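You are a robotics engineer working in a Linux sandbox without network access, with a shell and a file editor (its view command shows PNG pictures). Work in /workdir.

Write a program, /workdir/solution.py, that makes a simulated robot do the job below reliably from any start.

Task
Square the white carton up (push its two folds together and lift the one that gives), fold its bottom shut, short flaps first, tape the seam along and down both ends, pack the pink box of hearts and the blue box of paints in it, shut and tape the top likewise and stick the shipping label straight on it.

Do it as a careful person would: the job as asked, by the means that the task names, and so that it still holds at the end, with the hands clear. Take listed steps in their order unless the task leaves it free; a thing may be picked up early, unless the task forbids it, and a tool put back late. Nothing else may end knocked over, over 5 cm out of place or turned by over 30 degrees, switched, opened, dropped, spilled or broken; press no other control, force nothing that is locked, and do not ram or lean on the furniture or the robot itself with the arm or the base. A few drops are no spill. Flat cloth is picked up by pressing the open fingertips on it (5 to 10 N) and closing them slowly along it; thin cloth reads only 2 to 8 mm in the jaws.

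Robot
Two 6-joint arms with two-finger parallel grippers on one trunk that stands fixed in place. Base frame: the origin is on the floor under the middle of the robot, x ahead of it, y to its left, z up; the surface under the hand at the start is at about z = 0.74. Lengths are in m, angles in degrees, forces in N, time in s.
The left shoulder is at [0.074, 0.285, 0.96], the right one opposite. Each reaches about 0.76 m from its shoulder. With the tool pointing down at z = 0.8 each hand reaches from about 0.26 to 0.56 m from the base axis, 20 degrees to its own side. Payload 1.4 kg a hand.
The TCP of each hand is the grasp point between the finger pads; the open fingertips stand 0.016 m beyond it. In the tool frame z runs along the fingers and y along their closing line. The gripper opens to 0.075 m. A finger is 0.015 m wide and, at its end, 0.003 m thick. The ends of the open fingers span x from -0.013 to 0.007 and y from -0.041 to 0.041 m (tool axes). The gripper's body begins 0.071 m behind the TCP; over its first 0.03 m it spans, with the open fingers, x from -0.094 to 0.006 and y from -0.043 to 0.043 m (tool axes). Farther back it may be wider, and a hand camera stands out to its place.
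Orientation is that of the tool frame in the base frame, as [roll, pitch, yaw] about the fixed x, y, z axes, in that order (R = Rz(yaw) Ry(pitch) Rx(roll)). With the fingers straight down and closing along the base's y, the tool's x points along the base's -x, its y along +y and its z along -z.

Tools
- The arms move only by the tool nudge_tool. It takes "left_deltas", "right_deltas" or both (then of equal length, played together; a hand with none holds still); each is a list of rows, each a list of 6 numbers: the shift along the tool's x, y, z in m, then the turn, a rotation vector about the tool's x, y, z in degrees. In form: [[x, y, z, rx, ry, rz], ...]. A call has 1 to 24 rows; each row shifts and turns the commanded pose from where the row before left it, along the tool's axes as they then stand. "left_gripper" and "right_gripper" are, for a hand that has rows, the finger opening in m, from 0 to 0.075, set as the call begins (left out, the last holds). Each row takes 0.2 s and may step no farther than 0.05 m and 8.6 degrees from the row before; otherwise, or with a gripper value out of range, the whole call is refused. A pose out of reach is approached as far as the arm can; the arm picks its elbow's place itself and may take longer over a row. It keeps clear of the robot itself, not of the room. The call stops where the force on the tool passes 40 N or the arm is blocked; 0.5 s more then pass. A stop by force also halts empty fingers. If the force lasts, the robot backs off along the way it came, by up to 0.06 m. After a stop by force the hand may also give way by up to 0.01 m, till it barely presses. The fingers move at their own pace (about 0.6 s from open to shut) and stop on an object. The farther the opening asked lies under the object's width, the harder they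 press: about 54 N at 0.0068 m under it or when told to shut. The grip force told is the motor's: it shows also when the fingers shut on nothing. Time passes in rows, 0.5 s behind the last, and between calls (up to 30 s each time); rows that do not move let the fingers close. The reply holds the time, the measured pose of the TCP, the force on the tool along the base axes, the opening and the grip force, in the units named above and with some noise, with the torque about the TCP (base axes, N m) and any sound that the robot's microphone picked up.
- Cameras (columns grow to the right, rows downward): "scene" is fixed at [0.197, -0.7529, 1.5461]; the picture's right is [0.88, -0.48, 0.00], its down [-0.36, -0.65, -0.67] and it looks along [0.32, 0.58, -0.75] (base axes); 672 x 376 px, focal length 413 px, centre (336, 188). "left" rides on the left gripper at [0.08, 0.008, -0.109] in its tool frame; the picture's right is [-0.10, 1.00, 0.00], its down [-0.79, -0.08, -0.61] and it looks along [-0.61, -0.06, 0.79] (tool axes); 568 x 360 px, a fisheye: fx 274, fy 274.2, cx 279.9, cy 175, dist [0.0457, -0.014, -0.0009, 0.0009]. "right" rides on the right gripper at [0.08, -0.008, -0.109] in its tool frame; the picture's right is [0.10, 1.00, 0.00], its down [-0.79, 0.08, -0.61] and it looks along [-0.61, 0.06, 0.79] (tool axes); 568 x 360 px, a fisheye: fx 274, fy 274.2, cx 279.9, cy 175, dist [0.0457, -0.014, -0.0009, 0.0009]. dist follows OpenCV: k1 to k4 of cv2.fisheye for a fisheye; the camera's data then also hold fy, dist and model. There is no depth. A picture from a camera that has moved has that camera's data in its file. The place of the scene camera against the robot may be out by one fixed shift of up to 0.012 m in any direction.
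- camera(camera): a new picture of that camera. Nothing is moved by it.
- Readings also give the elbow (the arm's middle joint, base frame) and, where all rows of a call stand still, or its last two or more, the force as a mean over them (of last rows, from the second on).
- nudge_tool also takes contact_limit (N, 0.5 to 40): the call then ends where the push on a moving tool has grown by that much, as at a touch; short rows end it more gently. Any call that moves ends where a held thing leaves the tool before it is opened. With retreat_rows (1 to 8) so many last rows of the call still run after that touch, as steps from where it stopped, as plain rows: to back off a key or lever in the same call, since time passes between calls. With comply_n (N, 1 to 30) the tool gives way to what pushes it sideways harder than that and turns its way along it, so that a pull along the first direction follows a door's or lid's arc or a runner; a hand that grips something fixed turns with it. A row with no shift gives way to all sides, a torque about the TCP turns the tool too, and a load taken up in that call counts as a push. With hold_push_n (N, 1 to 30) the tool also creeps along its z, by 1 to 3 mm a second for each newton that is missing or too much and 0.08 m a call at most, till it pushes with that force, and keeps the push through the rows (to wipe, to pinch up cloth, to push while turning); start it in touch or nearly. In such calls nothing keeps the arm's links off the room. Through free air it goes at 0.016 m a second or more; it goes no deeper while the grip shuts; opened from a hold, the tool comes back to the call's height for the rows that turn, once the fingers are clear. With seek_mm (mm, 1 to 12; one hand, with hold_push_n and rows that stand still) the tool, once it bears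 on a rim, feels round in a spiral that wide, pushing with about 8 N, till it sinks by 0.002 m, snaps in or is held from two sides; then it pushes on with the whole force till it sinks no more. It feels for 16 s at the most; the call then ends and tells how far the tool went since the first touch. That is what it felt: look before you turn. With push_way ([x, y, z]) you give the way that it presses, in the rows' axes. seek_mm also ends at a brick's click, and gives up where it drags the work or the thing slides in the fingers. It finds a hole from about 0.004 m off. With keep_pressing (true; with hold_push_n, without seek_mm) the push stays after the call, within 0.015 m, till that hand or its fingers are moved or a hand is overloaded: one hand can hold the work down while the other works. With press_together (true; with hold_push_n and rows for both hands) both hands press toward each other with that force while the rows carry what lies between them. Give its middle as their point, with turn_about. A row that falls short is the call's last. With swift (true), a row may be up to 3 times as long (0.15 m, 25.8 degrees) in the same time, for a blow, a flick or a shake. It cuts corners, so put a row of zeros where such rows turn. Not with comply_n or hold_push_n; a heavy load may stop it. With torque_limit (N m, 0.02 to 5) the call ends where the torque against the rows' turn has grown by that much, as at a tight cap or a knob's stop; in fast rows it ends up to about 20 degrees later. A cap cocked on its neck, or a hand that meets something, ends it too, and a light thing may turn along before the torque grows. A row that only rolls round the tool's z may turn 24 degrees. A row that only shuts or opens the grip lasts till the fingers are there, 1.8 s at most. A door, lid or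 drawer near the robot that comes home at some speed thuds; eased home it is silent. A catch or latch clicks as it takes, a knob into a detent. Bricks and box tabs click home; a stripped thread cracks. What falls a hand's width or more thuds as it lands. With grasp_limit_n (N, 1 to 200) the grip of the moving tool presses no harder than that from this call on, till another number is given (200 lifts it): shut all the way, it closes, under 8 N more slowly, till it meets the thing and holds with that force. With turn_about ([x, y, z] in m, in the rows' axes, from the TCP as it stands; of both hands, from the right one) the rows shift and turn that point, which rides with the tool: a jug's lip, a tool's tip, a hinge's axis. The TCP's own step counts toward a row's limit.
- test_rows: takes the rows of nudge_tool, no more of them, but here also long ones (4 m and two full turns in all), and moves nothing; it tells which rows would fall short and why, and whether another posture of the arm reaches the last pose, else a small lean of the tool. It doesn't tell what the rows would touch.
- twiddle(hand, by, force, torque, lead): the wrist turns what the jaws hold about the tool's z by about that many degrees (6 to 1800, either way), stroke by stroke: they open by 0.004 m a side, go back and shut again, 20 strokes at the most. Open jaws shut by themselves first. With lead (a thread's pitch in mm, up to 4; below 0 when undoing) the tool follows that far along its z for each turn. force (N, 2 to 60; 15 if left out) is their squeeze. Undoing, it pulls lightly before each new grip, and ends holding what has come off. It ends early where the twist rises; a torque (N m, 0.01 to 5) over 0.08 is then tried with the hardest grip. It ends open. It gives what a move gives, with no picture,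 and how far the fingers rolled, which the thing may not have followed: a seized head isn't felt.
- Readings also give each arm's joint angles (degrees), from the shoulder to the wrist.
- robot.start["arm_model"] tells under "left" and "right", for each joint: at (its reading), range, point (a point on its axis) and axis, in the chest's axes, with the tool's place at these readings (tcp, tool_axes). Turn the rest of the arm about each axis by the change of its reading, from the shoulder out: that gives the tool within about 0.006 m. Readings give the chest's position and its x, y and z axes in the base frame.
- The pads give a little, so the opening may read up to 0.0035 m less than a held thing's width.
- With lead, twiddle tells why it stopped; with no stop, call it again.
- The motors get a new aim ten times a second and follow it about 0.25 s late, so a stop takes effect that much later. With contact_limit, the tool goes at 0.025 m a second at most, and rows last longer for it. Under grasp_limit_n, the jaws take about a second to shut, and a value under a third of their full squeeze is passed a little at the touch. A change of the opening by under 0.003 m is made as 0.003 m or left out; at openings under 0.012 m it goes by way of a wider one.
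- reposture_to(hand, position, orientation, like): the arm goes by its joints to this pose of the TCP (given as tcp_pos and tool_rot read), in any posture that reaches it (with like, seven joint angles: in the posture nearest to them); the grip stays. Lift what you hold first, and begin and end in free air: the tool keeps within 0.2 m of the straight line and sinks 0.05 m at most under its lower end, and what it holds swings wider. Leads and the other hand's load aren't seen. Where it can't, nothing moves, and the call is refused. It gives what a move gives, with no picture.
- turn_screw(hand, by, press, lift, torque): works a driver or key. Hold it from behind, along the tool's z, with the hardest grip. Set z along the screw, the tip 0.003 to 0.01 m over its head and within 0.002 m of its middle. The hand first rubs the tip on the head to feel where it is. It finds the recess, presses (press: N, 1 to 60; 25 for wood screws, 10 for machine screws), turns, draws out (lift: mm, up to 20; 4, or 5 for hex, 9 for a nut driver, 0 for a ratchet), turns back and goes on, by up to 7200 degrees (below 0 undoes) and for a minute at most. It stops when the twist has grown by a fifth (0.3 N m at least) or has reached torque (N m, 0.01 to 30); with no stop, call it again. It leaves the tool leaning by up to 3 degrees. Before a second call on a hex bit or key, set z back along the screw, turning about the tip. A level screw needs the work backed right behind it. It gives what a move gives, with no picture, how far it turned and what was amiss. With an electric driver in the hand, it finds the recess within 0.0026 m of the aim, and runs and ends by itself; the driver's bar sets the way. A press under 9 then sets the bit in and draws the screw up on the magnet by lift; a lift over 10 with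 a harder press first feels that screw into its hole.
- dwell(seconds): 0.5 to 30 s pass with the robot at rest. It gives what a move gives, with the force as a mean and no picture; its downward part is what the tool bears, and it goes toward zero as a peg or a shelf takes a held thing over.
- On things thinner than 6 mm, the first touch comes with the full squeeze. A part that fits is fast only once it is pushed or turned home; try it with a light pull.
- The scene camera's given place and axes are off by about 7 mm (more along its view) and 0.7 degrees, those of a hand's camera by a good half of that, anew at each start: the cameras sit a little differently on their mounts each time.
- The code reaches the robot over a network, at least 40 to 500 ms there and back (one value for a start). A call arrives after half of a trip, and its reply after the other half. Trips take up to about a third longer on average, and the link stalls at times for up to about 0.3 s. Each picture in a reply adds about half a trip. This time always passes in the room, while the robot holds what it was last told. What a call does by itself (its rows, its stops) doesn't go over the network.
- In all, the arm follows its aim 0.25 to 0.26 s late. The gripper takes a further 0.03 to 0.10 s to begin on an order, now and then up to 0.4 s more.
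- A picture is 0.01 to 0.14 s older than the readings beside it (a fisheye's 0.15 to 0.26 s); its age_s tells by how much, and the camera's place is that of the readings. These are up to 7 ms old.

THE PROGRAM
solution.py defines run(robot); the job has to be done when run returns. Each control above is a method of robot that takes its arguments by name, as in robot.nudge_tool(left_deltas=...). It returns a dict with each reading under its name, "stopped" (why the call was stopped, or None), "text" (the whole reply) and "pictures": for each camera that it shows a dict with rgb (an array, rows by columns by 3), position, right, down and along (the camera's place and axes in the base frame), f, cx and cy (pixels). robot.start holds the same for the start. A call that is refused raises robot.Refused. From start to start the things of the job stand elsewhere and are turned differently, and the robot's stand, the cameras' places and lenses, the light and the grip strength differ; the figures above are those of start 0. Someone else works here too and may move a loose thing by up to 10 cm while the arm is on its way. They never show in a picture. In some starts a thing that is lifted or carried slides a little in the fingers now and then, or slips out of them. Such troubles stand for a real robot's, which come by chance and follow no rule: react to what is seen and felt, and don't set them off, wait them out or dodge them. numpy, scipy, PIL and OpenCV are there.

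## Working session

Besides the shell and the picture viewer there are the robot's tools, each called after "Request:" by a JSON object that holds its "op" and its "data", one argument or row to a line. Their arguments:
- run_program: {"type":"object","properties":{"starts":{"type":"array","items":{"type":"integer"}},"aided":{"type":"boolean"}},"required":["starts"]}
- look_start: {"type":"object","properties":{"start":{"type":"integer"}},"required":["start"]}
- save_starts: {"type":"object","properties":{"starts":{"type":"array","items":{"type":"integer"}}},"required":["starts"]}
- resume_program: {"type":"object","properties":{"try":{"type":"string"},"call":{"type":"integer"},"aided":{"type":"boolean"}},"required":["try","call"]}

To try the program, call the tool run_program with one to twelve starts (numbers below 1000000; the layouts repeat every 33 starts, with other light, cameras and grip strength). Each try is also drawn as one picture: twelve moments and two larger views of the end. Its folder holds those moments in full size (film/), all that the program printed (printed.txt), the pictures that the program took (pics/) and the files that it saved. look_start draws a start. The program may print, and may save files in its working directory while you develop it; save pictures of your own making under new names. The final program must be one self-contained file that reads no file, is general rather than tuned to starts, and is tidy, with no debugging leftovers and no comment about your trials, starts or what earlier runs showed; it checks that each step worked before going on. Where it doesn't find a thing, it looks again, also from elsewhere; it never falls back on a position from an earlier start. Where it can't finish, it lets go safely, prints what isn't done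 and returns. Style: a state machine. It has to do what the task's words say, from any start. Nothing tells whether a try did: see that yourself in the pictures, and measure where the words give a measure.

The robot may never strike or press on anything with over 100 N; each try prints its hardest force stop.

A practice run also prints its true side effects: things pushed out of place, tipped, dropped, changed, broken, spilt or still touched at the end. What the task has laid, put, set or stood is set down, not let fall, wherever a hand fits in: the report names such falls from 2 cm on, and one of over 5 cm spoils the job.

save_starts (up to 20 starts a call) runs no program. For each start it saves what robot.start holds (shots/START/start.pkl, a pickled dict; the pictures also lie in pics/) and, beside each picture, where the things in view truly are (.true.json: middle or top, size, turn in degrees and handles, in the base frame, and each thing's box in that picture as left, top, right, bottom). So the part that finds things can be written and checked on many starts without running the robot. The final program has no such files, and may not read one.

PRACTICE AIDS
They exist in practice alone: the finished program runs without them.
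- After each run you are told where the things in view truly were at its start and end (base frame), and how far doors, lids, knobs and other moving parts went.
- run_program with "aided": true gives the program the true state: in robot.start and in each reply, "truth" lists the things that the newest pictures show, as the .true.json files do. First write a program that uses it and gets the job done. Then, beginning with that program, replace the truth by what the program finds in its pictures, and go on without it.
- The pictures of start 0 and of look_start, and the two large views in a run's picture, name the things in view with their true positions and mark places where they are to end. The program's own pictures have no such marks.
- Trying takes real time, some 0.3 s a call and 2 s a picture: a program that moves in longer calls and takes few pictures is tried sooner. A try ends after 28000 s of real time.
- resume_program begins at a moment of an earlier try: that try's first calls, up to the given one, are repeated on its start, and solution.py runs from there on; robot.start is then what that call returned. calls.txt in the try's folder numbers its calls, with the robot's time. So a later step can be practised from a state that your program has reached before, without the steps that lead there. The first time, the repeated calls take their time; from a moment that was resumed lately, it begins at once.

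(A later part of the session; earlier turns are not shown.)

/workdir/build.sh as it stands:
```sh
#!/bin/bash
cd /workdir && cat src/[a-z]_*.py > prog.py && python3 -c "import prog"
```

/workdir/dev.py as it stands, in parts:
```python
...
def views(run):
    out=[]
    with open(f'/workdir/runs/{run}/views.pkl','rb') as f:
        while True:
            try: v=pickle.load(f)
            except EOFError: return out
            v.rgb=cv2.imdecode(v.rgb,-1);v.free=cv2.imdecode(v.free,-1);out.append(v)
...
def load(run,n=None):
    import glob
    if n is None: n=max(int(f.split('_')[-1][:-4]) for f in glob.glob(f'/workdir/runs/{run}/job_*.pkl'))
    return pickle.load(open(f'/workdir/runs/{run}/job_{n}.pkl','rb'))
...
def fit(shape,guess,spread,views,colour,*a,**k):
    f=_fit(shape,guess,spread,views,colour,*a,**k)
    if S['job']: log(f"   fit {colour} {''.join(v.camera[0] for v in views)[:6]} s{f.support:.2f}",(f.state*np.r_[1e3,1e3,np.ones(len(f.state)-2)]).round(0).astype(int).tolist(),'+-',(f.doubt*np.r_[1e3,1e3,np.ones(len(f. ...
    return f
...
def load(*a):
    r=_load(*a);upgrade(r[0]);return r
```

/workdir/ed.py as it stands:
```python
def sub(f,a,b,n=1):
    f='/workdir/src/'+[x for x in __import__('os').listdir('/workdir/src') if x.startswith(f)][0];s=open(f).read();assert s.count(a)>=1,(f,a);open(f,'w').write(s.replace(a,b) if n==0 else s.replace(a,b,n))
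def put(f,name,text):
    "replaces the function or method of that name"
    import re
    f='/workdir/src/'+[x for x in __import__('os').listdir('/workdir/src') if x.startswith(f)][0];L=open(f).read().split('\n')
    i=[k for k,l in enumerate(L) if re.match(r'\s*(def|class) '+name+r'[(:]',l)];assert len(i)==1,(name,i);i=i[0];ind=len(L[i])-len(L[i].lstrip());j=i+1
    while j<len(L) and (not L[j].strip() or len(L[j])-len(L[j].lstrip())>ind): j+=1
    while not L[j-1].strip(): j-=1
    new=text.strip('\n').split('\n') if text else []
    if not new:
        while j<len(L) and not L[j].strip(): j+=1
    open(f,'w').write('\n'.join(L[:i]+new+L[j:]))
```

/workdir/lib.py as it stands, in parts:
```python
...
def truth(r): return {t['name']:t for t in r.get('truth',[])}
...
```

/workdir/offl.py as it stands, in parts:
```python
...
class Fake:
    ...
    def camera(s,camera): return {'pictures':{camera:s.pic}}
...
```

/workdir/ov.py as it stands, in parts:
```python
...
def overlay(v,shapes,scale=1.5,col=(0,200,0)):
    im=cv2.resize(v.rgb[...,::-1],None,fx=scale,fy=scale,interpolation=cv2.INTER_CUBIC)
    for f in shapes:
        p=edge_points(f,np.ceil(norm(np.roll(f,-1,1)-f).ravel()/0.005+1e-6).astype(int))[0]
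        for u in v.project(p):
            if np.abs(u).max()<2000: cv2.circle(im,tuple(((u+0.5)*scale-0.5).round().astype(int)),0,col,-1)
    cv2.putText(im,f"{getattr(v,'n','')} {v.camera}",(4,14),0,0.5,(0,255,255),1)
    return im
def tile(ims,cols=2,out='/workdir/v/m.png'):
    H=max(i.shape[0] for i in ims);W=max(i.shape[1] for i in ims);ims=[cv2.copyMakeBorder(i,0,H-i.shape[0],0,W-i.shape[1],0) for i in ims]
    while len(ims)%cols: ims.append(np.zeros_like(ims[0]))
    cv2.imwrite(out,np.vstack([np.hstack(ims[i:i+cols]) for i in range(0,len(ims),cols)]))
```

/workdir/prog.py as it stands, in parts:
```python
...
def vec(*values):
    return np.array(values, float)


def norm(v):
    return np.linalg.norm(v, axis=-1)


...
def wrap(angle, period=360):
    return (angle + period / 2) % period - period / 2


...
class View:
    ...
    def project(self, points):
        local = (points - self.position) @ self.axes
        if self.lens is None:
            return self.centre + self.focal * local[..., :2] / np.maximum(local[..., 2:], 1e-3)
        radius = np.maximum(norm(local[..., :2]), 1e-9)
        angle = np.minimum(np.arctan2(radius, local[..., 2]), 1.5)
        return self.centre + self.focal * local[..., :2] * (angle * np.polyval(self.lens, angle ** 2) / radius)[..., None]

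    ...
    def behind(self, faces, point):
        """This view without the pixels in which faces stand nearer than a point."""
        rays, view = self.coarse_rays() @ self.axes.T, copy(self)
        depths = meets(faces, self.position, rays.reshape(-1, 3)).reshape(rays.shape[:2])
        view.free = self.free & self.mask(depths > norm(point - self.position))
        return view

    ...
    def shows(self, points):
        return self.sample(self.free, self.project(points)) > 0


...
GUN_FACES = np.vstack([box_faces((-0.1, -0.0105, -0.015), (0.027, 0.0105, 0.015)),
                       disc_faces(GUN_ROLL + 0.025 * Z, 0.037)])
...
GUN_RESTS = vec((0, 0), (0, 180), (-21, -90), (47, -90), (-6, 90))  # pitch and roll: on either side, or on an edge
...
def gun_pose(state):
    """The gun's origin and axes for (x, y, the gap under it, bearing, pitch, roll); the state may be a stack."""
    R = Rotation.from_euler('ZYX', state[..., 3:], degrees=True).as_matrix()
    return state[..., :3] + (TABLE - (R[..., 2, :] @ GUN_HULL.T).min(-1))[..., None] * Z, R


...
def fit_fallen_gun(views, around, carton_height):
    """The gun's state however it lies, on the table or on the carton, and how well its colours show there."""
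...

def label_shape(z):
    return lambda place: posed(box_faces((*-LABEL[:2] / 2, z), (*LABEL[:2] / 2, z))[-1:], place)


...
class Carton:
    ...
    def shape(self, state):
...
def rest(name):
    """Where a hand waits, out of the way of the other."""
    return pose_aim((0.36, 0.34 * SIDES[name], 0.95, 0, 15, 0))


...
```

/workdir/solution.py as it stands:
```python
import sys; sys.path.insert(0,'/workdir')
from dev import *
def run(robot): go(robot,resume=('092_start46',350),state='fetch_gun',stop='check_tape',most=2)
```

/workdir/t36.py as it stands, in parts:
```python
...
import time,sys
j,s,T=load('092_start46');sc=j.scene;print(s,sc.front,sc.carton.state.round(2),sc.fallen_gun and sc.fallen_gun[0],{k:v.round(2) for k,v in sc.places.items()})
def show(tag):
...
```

```bash
cd /workdir && cat src/d_fitting.py | sed -n '60,180p'; cat ov.py | head -30; cat t26.py | head -30
```

```text
            score = score * np.maximum(cv2.filter2D(image, -1, kernel), 0)
        score[barred] = -1
        if score.max() > best[0]:
            best = score.max(), vec(*grid.reshape(-1, 3)[score.argmax(), :2], bearing)
    return best[1]


def within(along, across, length, width):
    return (np.abs(along) < length / 2) & (np.abs(across) < width / 2)


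def rectangle(length, width, rim=0.016):
    return lambda along, across: (2.0 * within(along, across, length, width)
                                  - within(along, across, length + 2 * rim, width + 2 * rim))


def quad(middle, half_side, rise):
    return [middle - half_side, middle + half_side, middle + half_side + rise, middle - half_side + rise]


def box_faces(low, high):
    corners = np.array(list(product(*zip(low, high))), float)
    return corners[[[0, 1, 3, 2], [4, 5, 7, 6], [0, 1, 5, 4], [2, 3, 7, 6], [0, 2, 6, 4], [1, 3, 7, 5]]]


def disc_faces(middle, radius):
    rim = middle + radius * np.array([heading(angle) for angle in range(0, 390, 15)])
    return np.array([[middle, *rim[k:k + 3]] for k in range(0, 24, 2)])


def posed(faces, place):
    return faces @ turn(Z, place[2]).T + at_height(place, 0)


def meets(faces, origin, rays):
    """How far along each ray the first of some four-cornered faces is met."""
    sides = np.roll(faces, -1, 1) - faces
    normals = unit(np.cross(faces[:, 2] - faces[:, 0], faces[:, 3] - faces[:, 1]))
    inward = np.cross(normals[:, None], sides)
    with np.errstate(divide='ignore', invalid='ignore'):
        depth = ((faces[:, 0] - origin) * normals).sum(1) / (rays @ normals.T)
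        depths_inside = ((origin - faces) * inward).sum(-1) + depth[..., None] * np.einsum('nc,fkc->nfk', rays, inward)
    return np.where((depths_inside >= -1e-9).all(-1) & (depth > 0), depth, np.inf).min(1)


def edge_points(faces, counts):
    edge = np.repeat(np.arange(len(counts)), counts)
    share = (np.arange(len(edge)) - np.repeat(np.cumsum(counts) - counts, counts) + 0.5) / counts[edge]
    starts, ends = faces.reshape(-1, 3)[edge], np.roll(faces, -1, 1).reshape(-1, 3)[edge]
    return starts + (ends - starts) * share[:, None], unit(ends - starts)


def outline_evidence(shape, state, spread, views, colour, reach):
    """Across each point of a shape's outline: how strong an edge shows, and how the state moves the point."""
    faces = shape(state)
    counts = np.ceil(norm(np.roll(faces, -1, 1) - faces).ravel() / 0.008).astype(int)
    points, tangents = edge_points(faces, counts)
    moved = np.array([(edge_points(shape(state + 0.01 * change), counts)[0] - points) * 100
                      for change in np.diag(spread)])
    offsets = np.linspace(-reach, reach, 49)
    strengths, slopes = [], []
    for view in views:
        rays = points - view.position
        inward = unit(np.cross(rays, tangents))
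        ahead, behind = (np.isfinite(meets(faces, view.position, unit(rays + side * inward)))
                         for side in (0.0015, -0.0015))
        inward[behind] *= -1
        use = (ahead != behind) & view.shows(points) & view.shows(points - 0.004 * inward)
        if not use.any():
            continue
        span = np.maximum(reach / 20, 1.2 * norm(rays[use]) / view.focal[0])[:, None]
        image = cv2.GaussianBlur(np.float32(view.rgb), (0, 0), 0.7)
        inner, outer = (view.project(points[use, None] + inward[use, None] * (offsets + side * span)[..., None])
                        for side in (1, -1))
        change = view.sample(image, inner) - view.sample(image, outer)
        rise = np.maximum((change @ np.float32(CONTRAST[colour]).T).max(-1) - 3, 0)
        rise *= view.sample(view.free, inner) * view.sample(view.free, outer)
        strengths.append(rise / (rise + 20))
        slopes.append((moved[:, use] * inward[use]).sum(-1).T)
    if not strengths:
        return np.zeros((0, len(offsets)), np.float32), np.zeros((0, len(state)))
    return np.float32(np.vstack(strengths)), np.vstack(slopes)


@dataclass
class Fit:
    """A shape's state, the share of its outline that shows there, and the doubt that is left in each number."""
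    state: np.ndarray
    support: float
    doubt: np.ndarray


def fit(shape, guess, spread, views, colour):
    """Moves a shape, a function from a state to faces, until its outline lies on the pictures' edges."""
    random = np.random.default_rng(0)
    state, spread = vec(*guess), vec(*spread)
    for reach in (0.036, 0.018, 0.008, 0.005):
        strength, slopes = outline_evidence(shape, state, spread, views, colour, reach)
        if len(strength) < 12:
            return Fit(state, 0.0, spread)
        smooth = cv2.GaussianBlur(strength, (0, 1), 2.0 if reach > 0.01 else 3.0)
        rows, steps = np.arange(len(smooth)), slopes * 24 / reach
        covariance = np.linalg.inv(steps.T @ steps / len(steps) / 8 ** 2 + np.eye(len(state)))
        change = np.zeros(len(state))
        for _ in range(9):
            tries = random.multivariate_normal(change, covariance, 300, method='eigh')
            tries[0] = change
            places = np.clip(24 + tries @ steps.T, 0, 47.99)
            cells, part = places.astype(int), places % 1
            score = (smooth[rows, cells] * (1 - part) + smooth[rows, cells + 1] * part).sum(1)
            score -= 0.5 * norm(tries + (state - guess) / spread) ** 2
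            elite = tries[np.argsort(-score)[:25]]
            change, covariance = elite[:5].mean(0), 0.25 * covariance + 0.75 * np.atleast_2d(np.cov(elite.T))
        state = state + change * spread
    found = cv2.dilate(strength, np.ones((1, 15)))[rows, np.clip(24 + steps @ change, 0, 48).astype(int)] > 0.35
    information = slopes[found].T @ slopes[found] / 0.004 ** 2 + np.eye(len(state))
    return Fit(state, found.mean(), spread * np.sqrt(np.diag(np.linalg.inv(information))))


def best_fit(shape, guesses, *arguments):
    return max((fit(shape, guess, *arguments) for guess in guesses if guess is not None), key=lambda each: each.support)
from dev import *
def ortho(V,z,step=0.002):
    g=table_grid(z,step);tot=np.zeros(g.shape,np.float32);w=np.zeros(g.shape[:2],np.float32)
    for v in V:
        px=v.project(g);s=v.sample(v.free,px)*np.float32(unit(v.position-g)[...,2]**2);tot+=s[...,None]*v.sample(v.rgb,px);w+=s
    return (tot/np.maximum(w,1e-3)[...,None])[...,::-1].astype(np.uint8)
def up(im): return np.ascontiguousarray(np.swapaxes(im,0,1)[::-1,::-1])
def like(V,c,z,step=0.002): return cv2.cvtColor((fused(V,c,table_grid(z,step))[0]*255).astype(np.uint8),cv2.COLOR_GRAY2BGR)
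def overlay(v,shapes,scale=1.5,col=(0,200,0)):
    im=cv2.resize(v.rgb[...,::-1],None,fx=scale,fy=scale,interpolation=cv2.INTER_CUBIC)
    for f in shapes:
        p=edge_points(f,np.ceil(norm(np.roll(f,-1,1)-f).ravel()/0.005+1e-6).astype(int))[0]
        for u in v.project(p):
            if np.abs(u).max()<2000: cv2.circle(im,tuple(((u+0.5)*scale-0.5).round().astype(int)),0,col,-1)
    cv2.putText(im,f"{getattr(v,'n','')} {v.camera}",(4,14),0,0.5,(0,255,255),1)
    return im
def tile(ims,cols=2,out='/workdir/v/m.png'):
    H=max(i.shape[0] for i in ims);W=max(i.shape[1] for i in ims);ims=[cv2.copyMakeBorder(i,0,H-i.shape[0],0,W-i.shape[1],0) for i in ims]
    while len(ims)%cols: ims.append(np.zeros_like(ims[0]))
    cv2.imwrite(out,np.vstack([np.hstack(ims[i:i+cols]) for i in range(0,len(ims),cols)]))
from dev import *
import time,sys
def test(run,a,b,k,draw=False):
    V=[v for v in views(run) if a<v.n<=b];t=[v.truth['red tape gun'] for v in V if 'red tape gun' in v.truth][-1];g=vec(*t['centre'])
    V=[v for v in V if v.shows(g[None])[0]]
    for i in range(0,max(len(V)-k,0)+1,3):
        W=V[i:i+k];t0=time.time();s,sc=fit_fallen_gun(W,g+vec(0.08,-0.1,0),0.17);p,R=gun_pose(s)
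        print(run,''.join(v.camera[0] for v in W),s.round(3),round(sc,2),'centre',((p+R@vec(0.057,0.016,0)-g)*1e3).round(),'handle',((p-0.037*R[:,0]-t['handles'][0])*1e3).round(),t['yaw'],t['tilt'],'%.1fs'%(time.time()-t0))
if __name__=='__main__':
  test('089_start5',351,999,4);test('089_start5',351,999,3);test('089_start1',293,305,4);test('089_start1',0,28,4);test('089_start3',0,28,4);test('089_start7',0,28,3);test('089_start6',0,28,3)
```

```bash
cd /workdir && cat > t39.py <<'EOF'
from ov import *
import sys
V=[v for v in views('092_start46') if 335<v.n<=350]+[v for v in views('099_start46')][:6]
V=[v for v in V if 'red tape gun' in v.truth]
j,s,T=load('092_start46',350);p,R=j.scene.fallen_gun
ims=[]
for v in V[:9]:
    sh=[p+GUN_FACES@R.T] if v.n<=350 else []
    im=overlay(v,sh,2);c=v.project(vec(*v.truth['red tape gun']['centre'])[None])[0]*2;x,y=np.clip(c-(210,160),0,(im.shape[1]-420,im.shape[0]-320)).astype(int)
    im=im[y:y+320,x:x+420].copy();cv2.putText(im,f'{v.n} {v.camera}',(4,30),0,.6,(0,255,255),2);ims.append(im)
tile(ims,3,'v/a.png')
EOF
python3 t39.py
```

```text
(no output)
```

View /workdir/v/a.png

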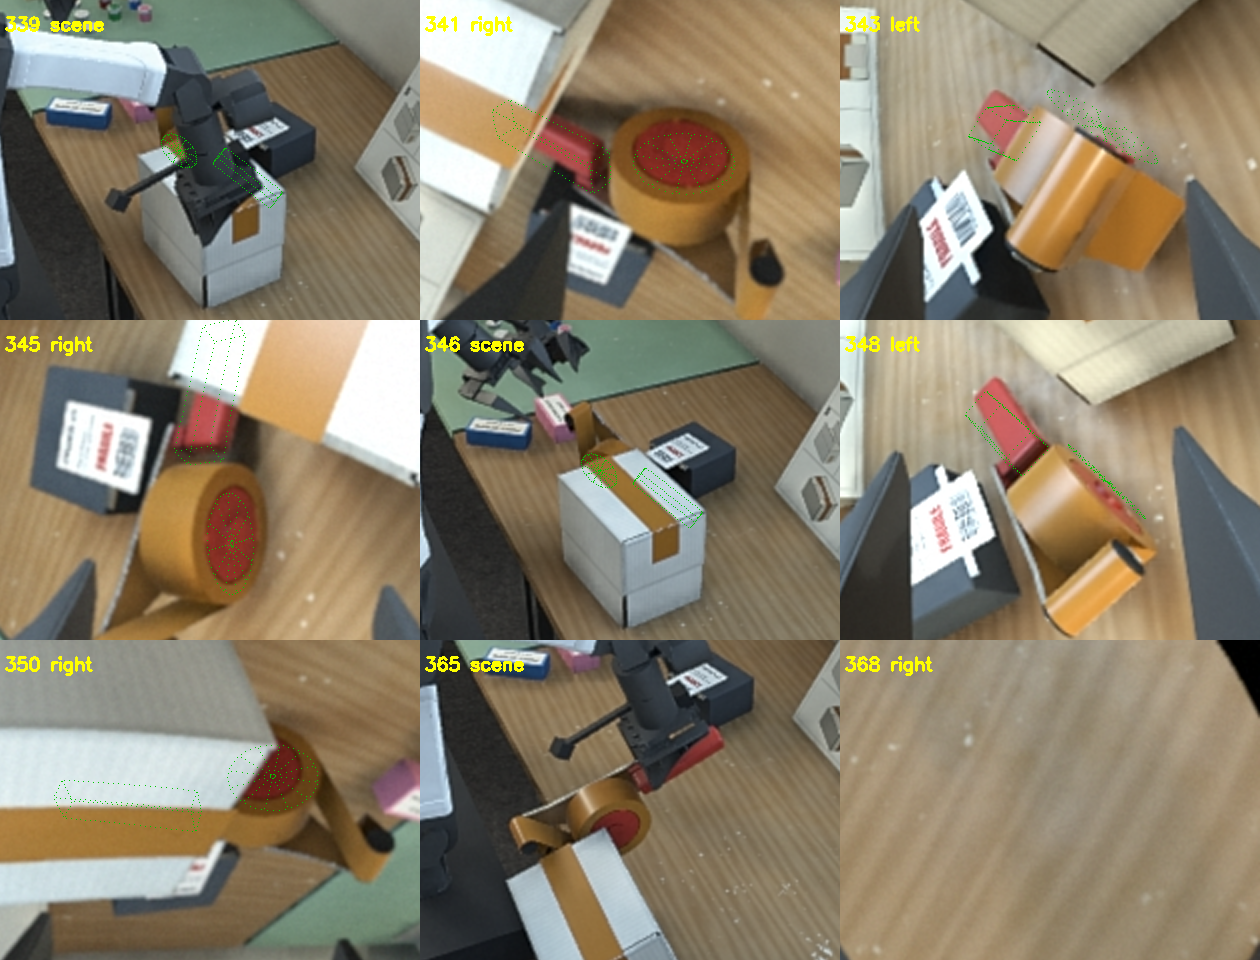

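```bash
cd /workdir && sed -n '1,95p' src/c_vision.py; sed -n '1,58p' src/d_fitting.py
```

```text
# ---------------------------------------------------------------- pictures and calibration

def camera_axes(picture):
    return frame(vec(*picture['along']), vec(*picture['right']))


class View:
    """A picture, its camera, and the spheres of the arms that may hide things in it."""

    def __init__(self, camera, picture, arms):
        self.camera, self.rgb, self.arms = camera, np.ascontiguousarray(picture['rgb']), arms
        self.position, self.axes = vec(*picture['position']), camera_axes(picture)
        self.focal = vec(picture['f'], picture.get('fy', picture['f']))
        self.centre = vec(picture['cx'], picture['cy'])
        self.lens = np.r_[picture['dist'][::-1], 1] if picture.get('model') == 'fisheye' else None
        self.size = vec(*self.rgb.shape[1::-1])
        self.read = self.q = None
        self.free = self.free_pixels()

    def palest(self):
        colours = np.float32(cv2.GaussianBlur(self.rgb, (0, 0), 1.5)[self.free > 0][::7]) + 6
        colours = colours[colours.max(1) < 256]
        colours = colours[colours.min(1) >= np.percentile(colours.min(1), 93)]
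        return np.median(colours / colours[:, 1:2], 0)

    def balance(self, gains):
        self.rgb = np.clip(self.rgb * gains, 0, 255).astype(np.uint8)

    def project(self, points):
        local = (points - self.position) @ self.axes
        if self.lens is None:
            return self.centre + self.focal * local[..., :2] / np.maximum(local[..., 2:], 1e-3)
        radius = np.maximum(norm(local[..., :2]), 1e-9)
        angle = np.minimum(np.arctan2(radius, local[..., 2]), 1.5)
        return self.centre + self.focal * local[..., :2] * (angle * np.polyval(self.lens, angle ** 2) / radius)[..., None]

    def local_rays(self, pixels):
        flat = (pixels - self.centre) / self.focal
        if self.lens is None:
            return unit(np.concatenate([flat, np.ones_like(flat[..., :1])], -1))
        radius = angle = norm(flat)[..., None]
        for _ in range(6):
            angle = radius / np.polyval(self.lens, angle ** 2)
        return np.concatenate([unit(flat) * np.sin(angle), np.cos(angle)], -1)

    def on_plane(self, pixels, z):
        rays = self.local_rays(pixels) @ self.axes.T
        return self.position + rays * (z - self.position[2]) / np.minimum(rays[..., 2:], -1e-3)

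    def coarse_rays(self):
        return self.local_rays(np.stack(np.meshgrid(*(np.arange(1.5, side, 4) for side in self.size)), -1))

    def mask(self, coarse):
        return cv2.resize(coarse.astype(np.uint8), self.rgb.shape[1::-1], interpolation=cv2.INTER_NEAREST)

    def behind(self, faces, point):
        """This view without the pixels in which faces stand nearer than a point."""
        rays, view = self.coarse_rays() @ self.axes.T, copy(self)
        depths = meets(faces, self.position, rays.reshape(-1, 3)).reshape(rays.shape[:2])
        view.free = self.free & self.mask(depths > norm(point - self.position))
        return view

    def free_pixels(self):
        """A mask of the pixels that show neither the arms nor the rim of the lens."""
        rays = self.coarse_rays()
        middles = (self.arms[:, :3] - self.position) @ self.axes
        apart = norm(middles) > 0.045
        middles, radii = middles[apart], self.arms[apart, 3] + 0.002 + 0.006 * (norm(middles[apart]) > 0.25)
        along = rays @ middles.T
        hidden = ((along > 0) & (norm(middles) ** 2 - along ** 2 < radii ** 2)).any(-1)
        if self.lens is not None:
            hidden |= rays[..., 2] < cos(60)
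        return self.mask(~hidden)

    def sample(self, image, pixels):
        """Values of an image of this view at pixels of any shape; 0 outside of it."""
        flat = pixels.reshape(-1, 2).astype(np.float32)
        padded = np.pad(flat, ((0, -len(flat) % 256), (0, 0))).reshape(-1, 256, 2)
        values = cv2.remap(image, padded, None, cv2.INTER_LINEAR).reshape(-1, *image.shape[2:])
        return values[:len(flat)].reshape(*pixels.shape[:-1], *image.shape[2:])

    def shows(self, points):
        return self.sample(self.free, self.project(points)) > 0


def table_grid(z, step):
    return np.stack([*np.meshgrid(np.arange(0.1, 0.9, step), np.arange(-0.8, 0.6, step)), ], -1) @ [X, Y] + z * Z


def features(view):
    """Pixels and descriptors of marks, found in the picture as it is and as seen from straight above."""
    sift = cv2.SIFT_create(900, contrastThreshold=0.012, enable_precise_upscale=True)
    grey = cv2.cvtColor(view.rgb, cv2.COLOR_RGB2GRAY)


# ---------------------------------------------------------------- fitting shapes to pictures

# For each colour, mixes of red, green and blue of which one is higher on the thing than round it.
CONTRAST = {'white': [(-0.6, 0, 1.2)], 'red': [(0.6, -1.2, 0.6)], 'blue': [(-0.6, 0, 0.6)],
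            'card': [(-0.6, 0, 1.2), (0.2, 0.3, 0), (-0.15, -0.2, 0)]}
WELL_SEEN, PLAINLY_SEEN = 0.6, 0.7


def likeness(view, colour):
    """How much each pixel looks like a colour, from 0 to 1."""
    red, green, blue = np.moveaxis(cv2.GaussianBlur(view.rgb.astype(np.float32), (0, 0), 0.7) + 6, -1, 0)
    warm, cool = np.log(red / green), np.log(blue / green)

    def over(value, limit, width):
        return np.clip((value - limit) / width + 0.5, 0, 1)

    grey = over(0.15, np.maximum(np.abs(warm), np.abs(cool)), 0.08) * over(0.2, warm - cool, 0.1)
    rosy = over(warm + cool, 0.22, 0.15) * over(warm, 0.1, 0.1) * over(red, 60, 20)
    sky = over(cool - warm, 0.5, 0.2) * over(blue, 60, 20)
    return {'white': grey * over(green, 95, 30), 'red': rosy, 'blue': sky,
            'tape': over(warm - cool, 0.95, 0.3) * over(-0.3, cool, 0.2),
            'dark': over(100, np.maximum(red, green), 30) * over(0.3, np.abs(warm - cool), 0.2),
            'wood': over(warm - cool, 0.24, 0.1) * over(-0.1, cool, 0.08) * over(warm, 0.03, 0.06)}[colour]


def fused(views, image, points):
    """The mean of an image of each view at points, over the views that show them, and the weight of that mean."""
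    total, weight = np.zeros((2, *points.shape[:-1]), np.float32)
    for view in views:
        pixels = view.project(points)
        shown = view.sample(view.free, pixels) * np.float32(unit(view.position - points)[..., 2] ** 2)
        total += shown * view.sample(image(view), pixels)
        weight += shown
    return total / np.maximum(weight, 1e-3), weight


def search(views, layers, reach, allowed, bearings=range(0, 180, 5)):
    """The place (x, y, bearing) on the table where all layers of a pattern show best.

    A layer is a colour, a height, and a function that tells where (along, across) the colour is to be (above 0)
    and not to be (below 0).
    """
    step = 0.003
    grid, rim = table_grid(0, step), int(reach / step)
    rows, columns = np.nonzero(allowed(grid))
    grid = grid[max(rows.min() - rim, 0):rows.max() + rim, max(columns.min() - rim, 0):columns.max() + rim]
    barred = ~allowed(grid)
    seen = [fused(views, lambda view: likeness(view, colour), grid + z * Z) for colour, z, _ in layers]
    offsets = step * np.arange(-rim, rim + 1)
    patch, best = np.stack(np.meshgrid(offsets, offsets), -1), (-np.inf, None)
    for bearing in bearings:
        along, across = np.moveaxis(patch @ turn(Z, bearing)[:2, :2], -1, 0)
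        score = 1
        for (share, weight), (_, _, pattern) in zip(seen, layers):
            sign = np.sign(np.float32(pattern(along, across)))
            kernel = sign / np.float32(np.where(sign > 0, (sign > 0).sum(), max((sign < 0).sum(), 1)))
```

```bash
cd /workdir && cat > e3.py <<'EOF'
from ed import *
sub('e','''def label_shape(z):''','''def fallen_gun_shape(state):
    p, R = gun_pose(state)
    return p + GUN_FACES @ R.T


def refit_fallen_gun(views, state):
    """Fits the gun's outline from a rough state, or, unless that fits plainly better, from the nearest way to rest."""
    resting = np.r_[state[:2], state[2] * (state[2] > 0.06), state[3], GUN_RESTS[norm(wrap(GUN_RESTS - state[4:])).argmin()]]
    fits = [fit(fallen_gun_shape, guess, (0.012, 0.012, loose / 1000, 8, loose, loose), views, 'red')
            for guess, loose in ((resting, 1), (state, 8))]
    return fits[int(fits[1].support > fits[0].support + 0.08)]


def label_shape(z):''')
EOF
python3 e3.py; ./build.sh; cat > t26.py <<'EOF'
from dev import *
import time,sys
def test(run,a,b,k,draw=False):
    V=[v for v in views(run) if a<v.n<=b];t=[v.truth['red tape gun'] for v in V if 'red tape gun' in v.truth][-1];g=vec(*t['centre'])
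    V=[v for v in V if v.shows(g[None])[0]];c=load(run)[0].scene.carton
    def err(s):
        p,R=gun_pose(s);return s[2:].round(3),'c',((p+R@vec(0.057,0.016,0)-g)*1e3).round(),'h',((p-0.037*R[:,0]-t['handles'][0])*1e3).round()
    for i in range(0,max(len(V)-k,0)+1,3):
        W=V[i:i+k];s,sc=fit_fallen_gun(W,g+vec(0.08,-0.1,0),0.17)
        print(run,''.join(v.camera[0] for v in W),round(sc,2),*err(s),t['yaw'],t['tilt'])
        p,R=gun_pose(s)
        if a>100: W=[v.behind(c.shape(c.state),p) for v in W]
        f=refit_fallen_gun(W,s);print('     refit',round(f.support,2),*err(f.state),(f.doubt[:2]*1e3).round(1))
if __name__=='__main__':
  test('092_start46',335,999,4);test('089_start5',351,999,4);test('089_start1',293,305,4);test('089_start7',0,28,4)
EOF
python3 t26.py
```

```text
092_start46 rlrs 0.54 [  0.002 127.732 -27.434 -95.786] c [-13.  10.  22.] h [-5. 18. 10.] 119.0 90
     refit 0.72 [ -0.    118.623 -22.015 -90.353] c [-4.  5.  5.] h [-6.  5.  1.] [0.6 0.6]
092_start46 slrr 0.64 [  0.    269.73  -23.038 -92.135] c [-53. 134.   8.] h [-98. 307.   3.] 119.0 90
     refit 0.42 [ -0.    267.219 -20.866 -89.885] c [-58. 140.   2.] h [-100.  314.    0.] [1.1 2.1]
089_start5 rrrr 0.93 [  0.     87.976 -20.434 -89.569] c [-9.  5.  2.] h [-10.   5.   1.] 89.0 90
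     refit 0.87 [  0.002  88.961 -21.015 -89.424] c [-4.  6.  4.] h [-3.  7.  2.] [0.6 0.4]
089_start5 rlrl 0.73 [  0.     86.092 -20.653 -89.636] c [-7. 12.  1.] h [-12.  12.   0.] 89.0 90
     refit 0.72 [  0.     89.707 -21.412 -90.244] c [-6. 10.  4.] h [-4. 10.  1.] [1.  1.2]
089_start5 lrrr 0.7 [  0.     85.528 -20.258 -90.587] c [-7. 14.  2.] h [-12.  14.   1.] 89.0 90
     refit 0.7 [  0.     88.546 -21.396 -89.582] c [-5.  6.  3.] h [-6.  7.  1.] [0.6 0.5]
089_start1 ssr 0.89 [  0.    135.377   0.036  -0.141] c [-10.   4.   0.] h [-10.   5.   0.] 134.0 0
     refit 0.92 [  0.    134.014   0.077   0.213] c [-6.  4.  1.] h [-7.  3.  1.] [0.8 0.9]
089_start7 rlrr 0.71 [  0.    390.635   0.158  -0.002] c [ -1. -13.   0.] h [ -3. -11.   1.] 31.0 0
     refit 0.6 [  0.    390.737   0.338  -0.021] c [  2. -10.   1.] h [ 0. -9.  2.] [0.6 0.8]
089_start7 rrlr 0.68 [ 0.    30.343  1.939  3.641] c [-11.  13.   9.] h [-13.  15.  11.] 31.0 0
     refit 0.6 [-0.001 31.303  0.61   0.394] c [-7.  2.  1.] h [-8.  3.  2.] [0.4 0.8]
```

```bash
cd /workdir && ls && wc -l src/* && cat build.sh && cat rs
```

```text
__pycache__
a1.txt
a2.txt
body.py
build.sh
cam.py
ctl.py
dev.py
dry.py
dryrun.py
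e1.py
e2.py
e3.py
ed.py
exp.py
fitbox.py
found.pkl
fr.pkl
freeba.py
geo.py
kin.py
lay.py
lg
lib.py
lp
lt
mem.txt
mkposes.py
mkposes2.py
mont.py
offl.py
ov.py
pics
plan.py
poses.pkl
pr
prog.py
reach.py
rs
runs
shots
show.py
sm
solution.py
src
start0
steps.py
t1.py
t10.py
t11.py
t12.py
t13.py
t14.py
t15.py
t16.py
t17.py
t18.py
t19.py
t2.py
t20.py
t21.py
t22.py
t23.py
t24.py
t25.py
t26.py
t27.py
t28.py
t29.py
t3.py
t30.py
t31.py
t32.py
t33.py
t34.py
t35.py
t36.py
t37.py
t38.py
t39.py
t4.py
t5.py
t6.py
t7.py
t8.py
t9.py
v
x1.py
x2.py
   250 src/a_geometry.py
   462 src/b_arms.py
   216 src/c_vision.py
   180 src/d_fitting.py
   194 src/e_things.py
    92 src/f_carton.py
   220 src/g_scene.py
   297 src/h_carrying.py
   254 src/i_opening.py
   257 src/j_closing.py
   130 src/k_label.py
   287 src/z_job.py
  2839 total
#!/bin/bash
cd /workdir && cat src/[a-z]_*.py > prog.py && python3 -c "import prog"
#!/bin/bash
# ./rs run call [extra go() arguments]
cat > solution.py <<F
import sys; sys.path.insert(0,'/workdir')
from ${M:-dev} import *
def run(robot): go(robot,${1:+resume=('$1',$2),}$3)
F
```

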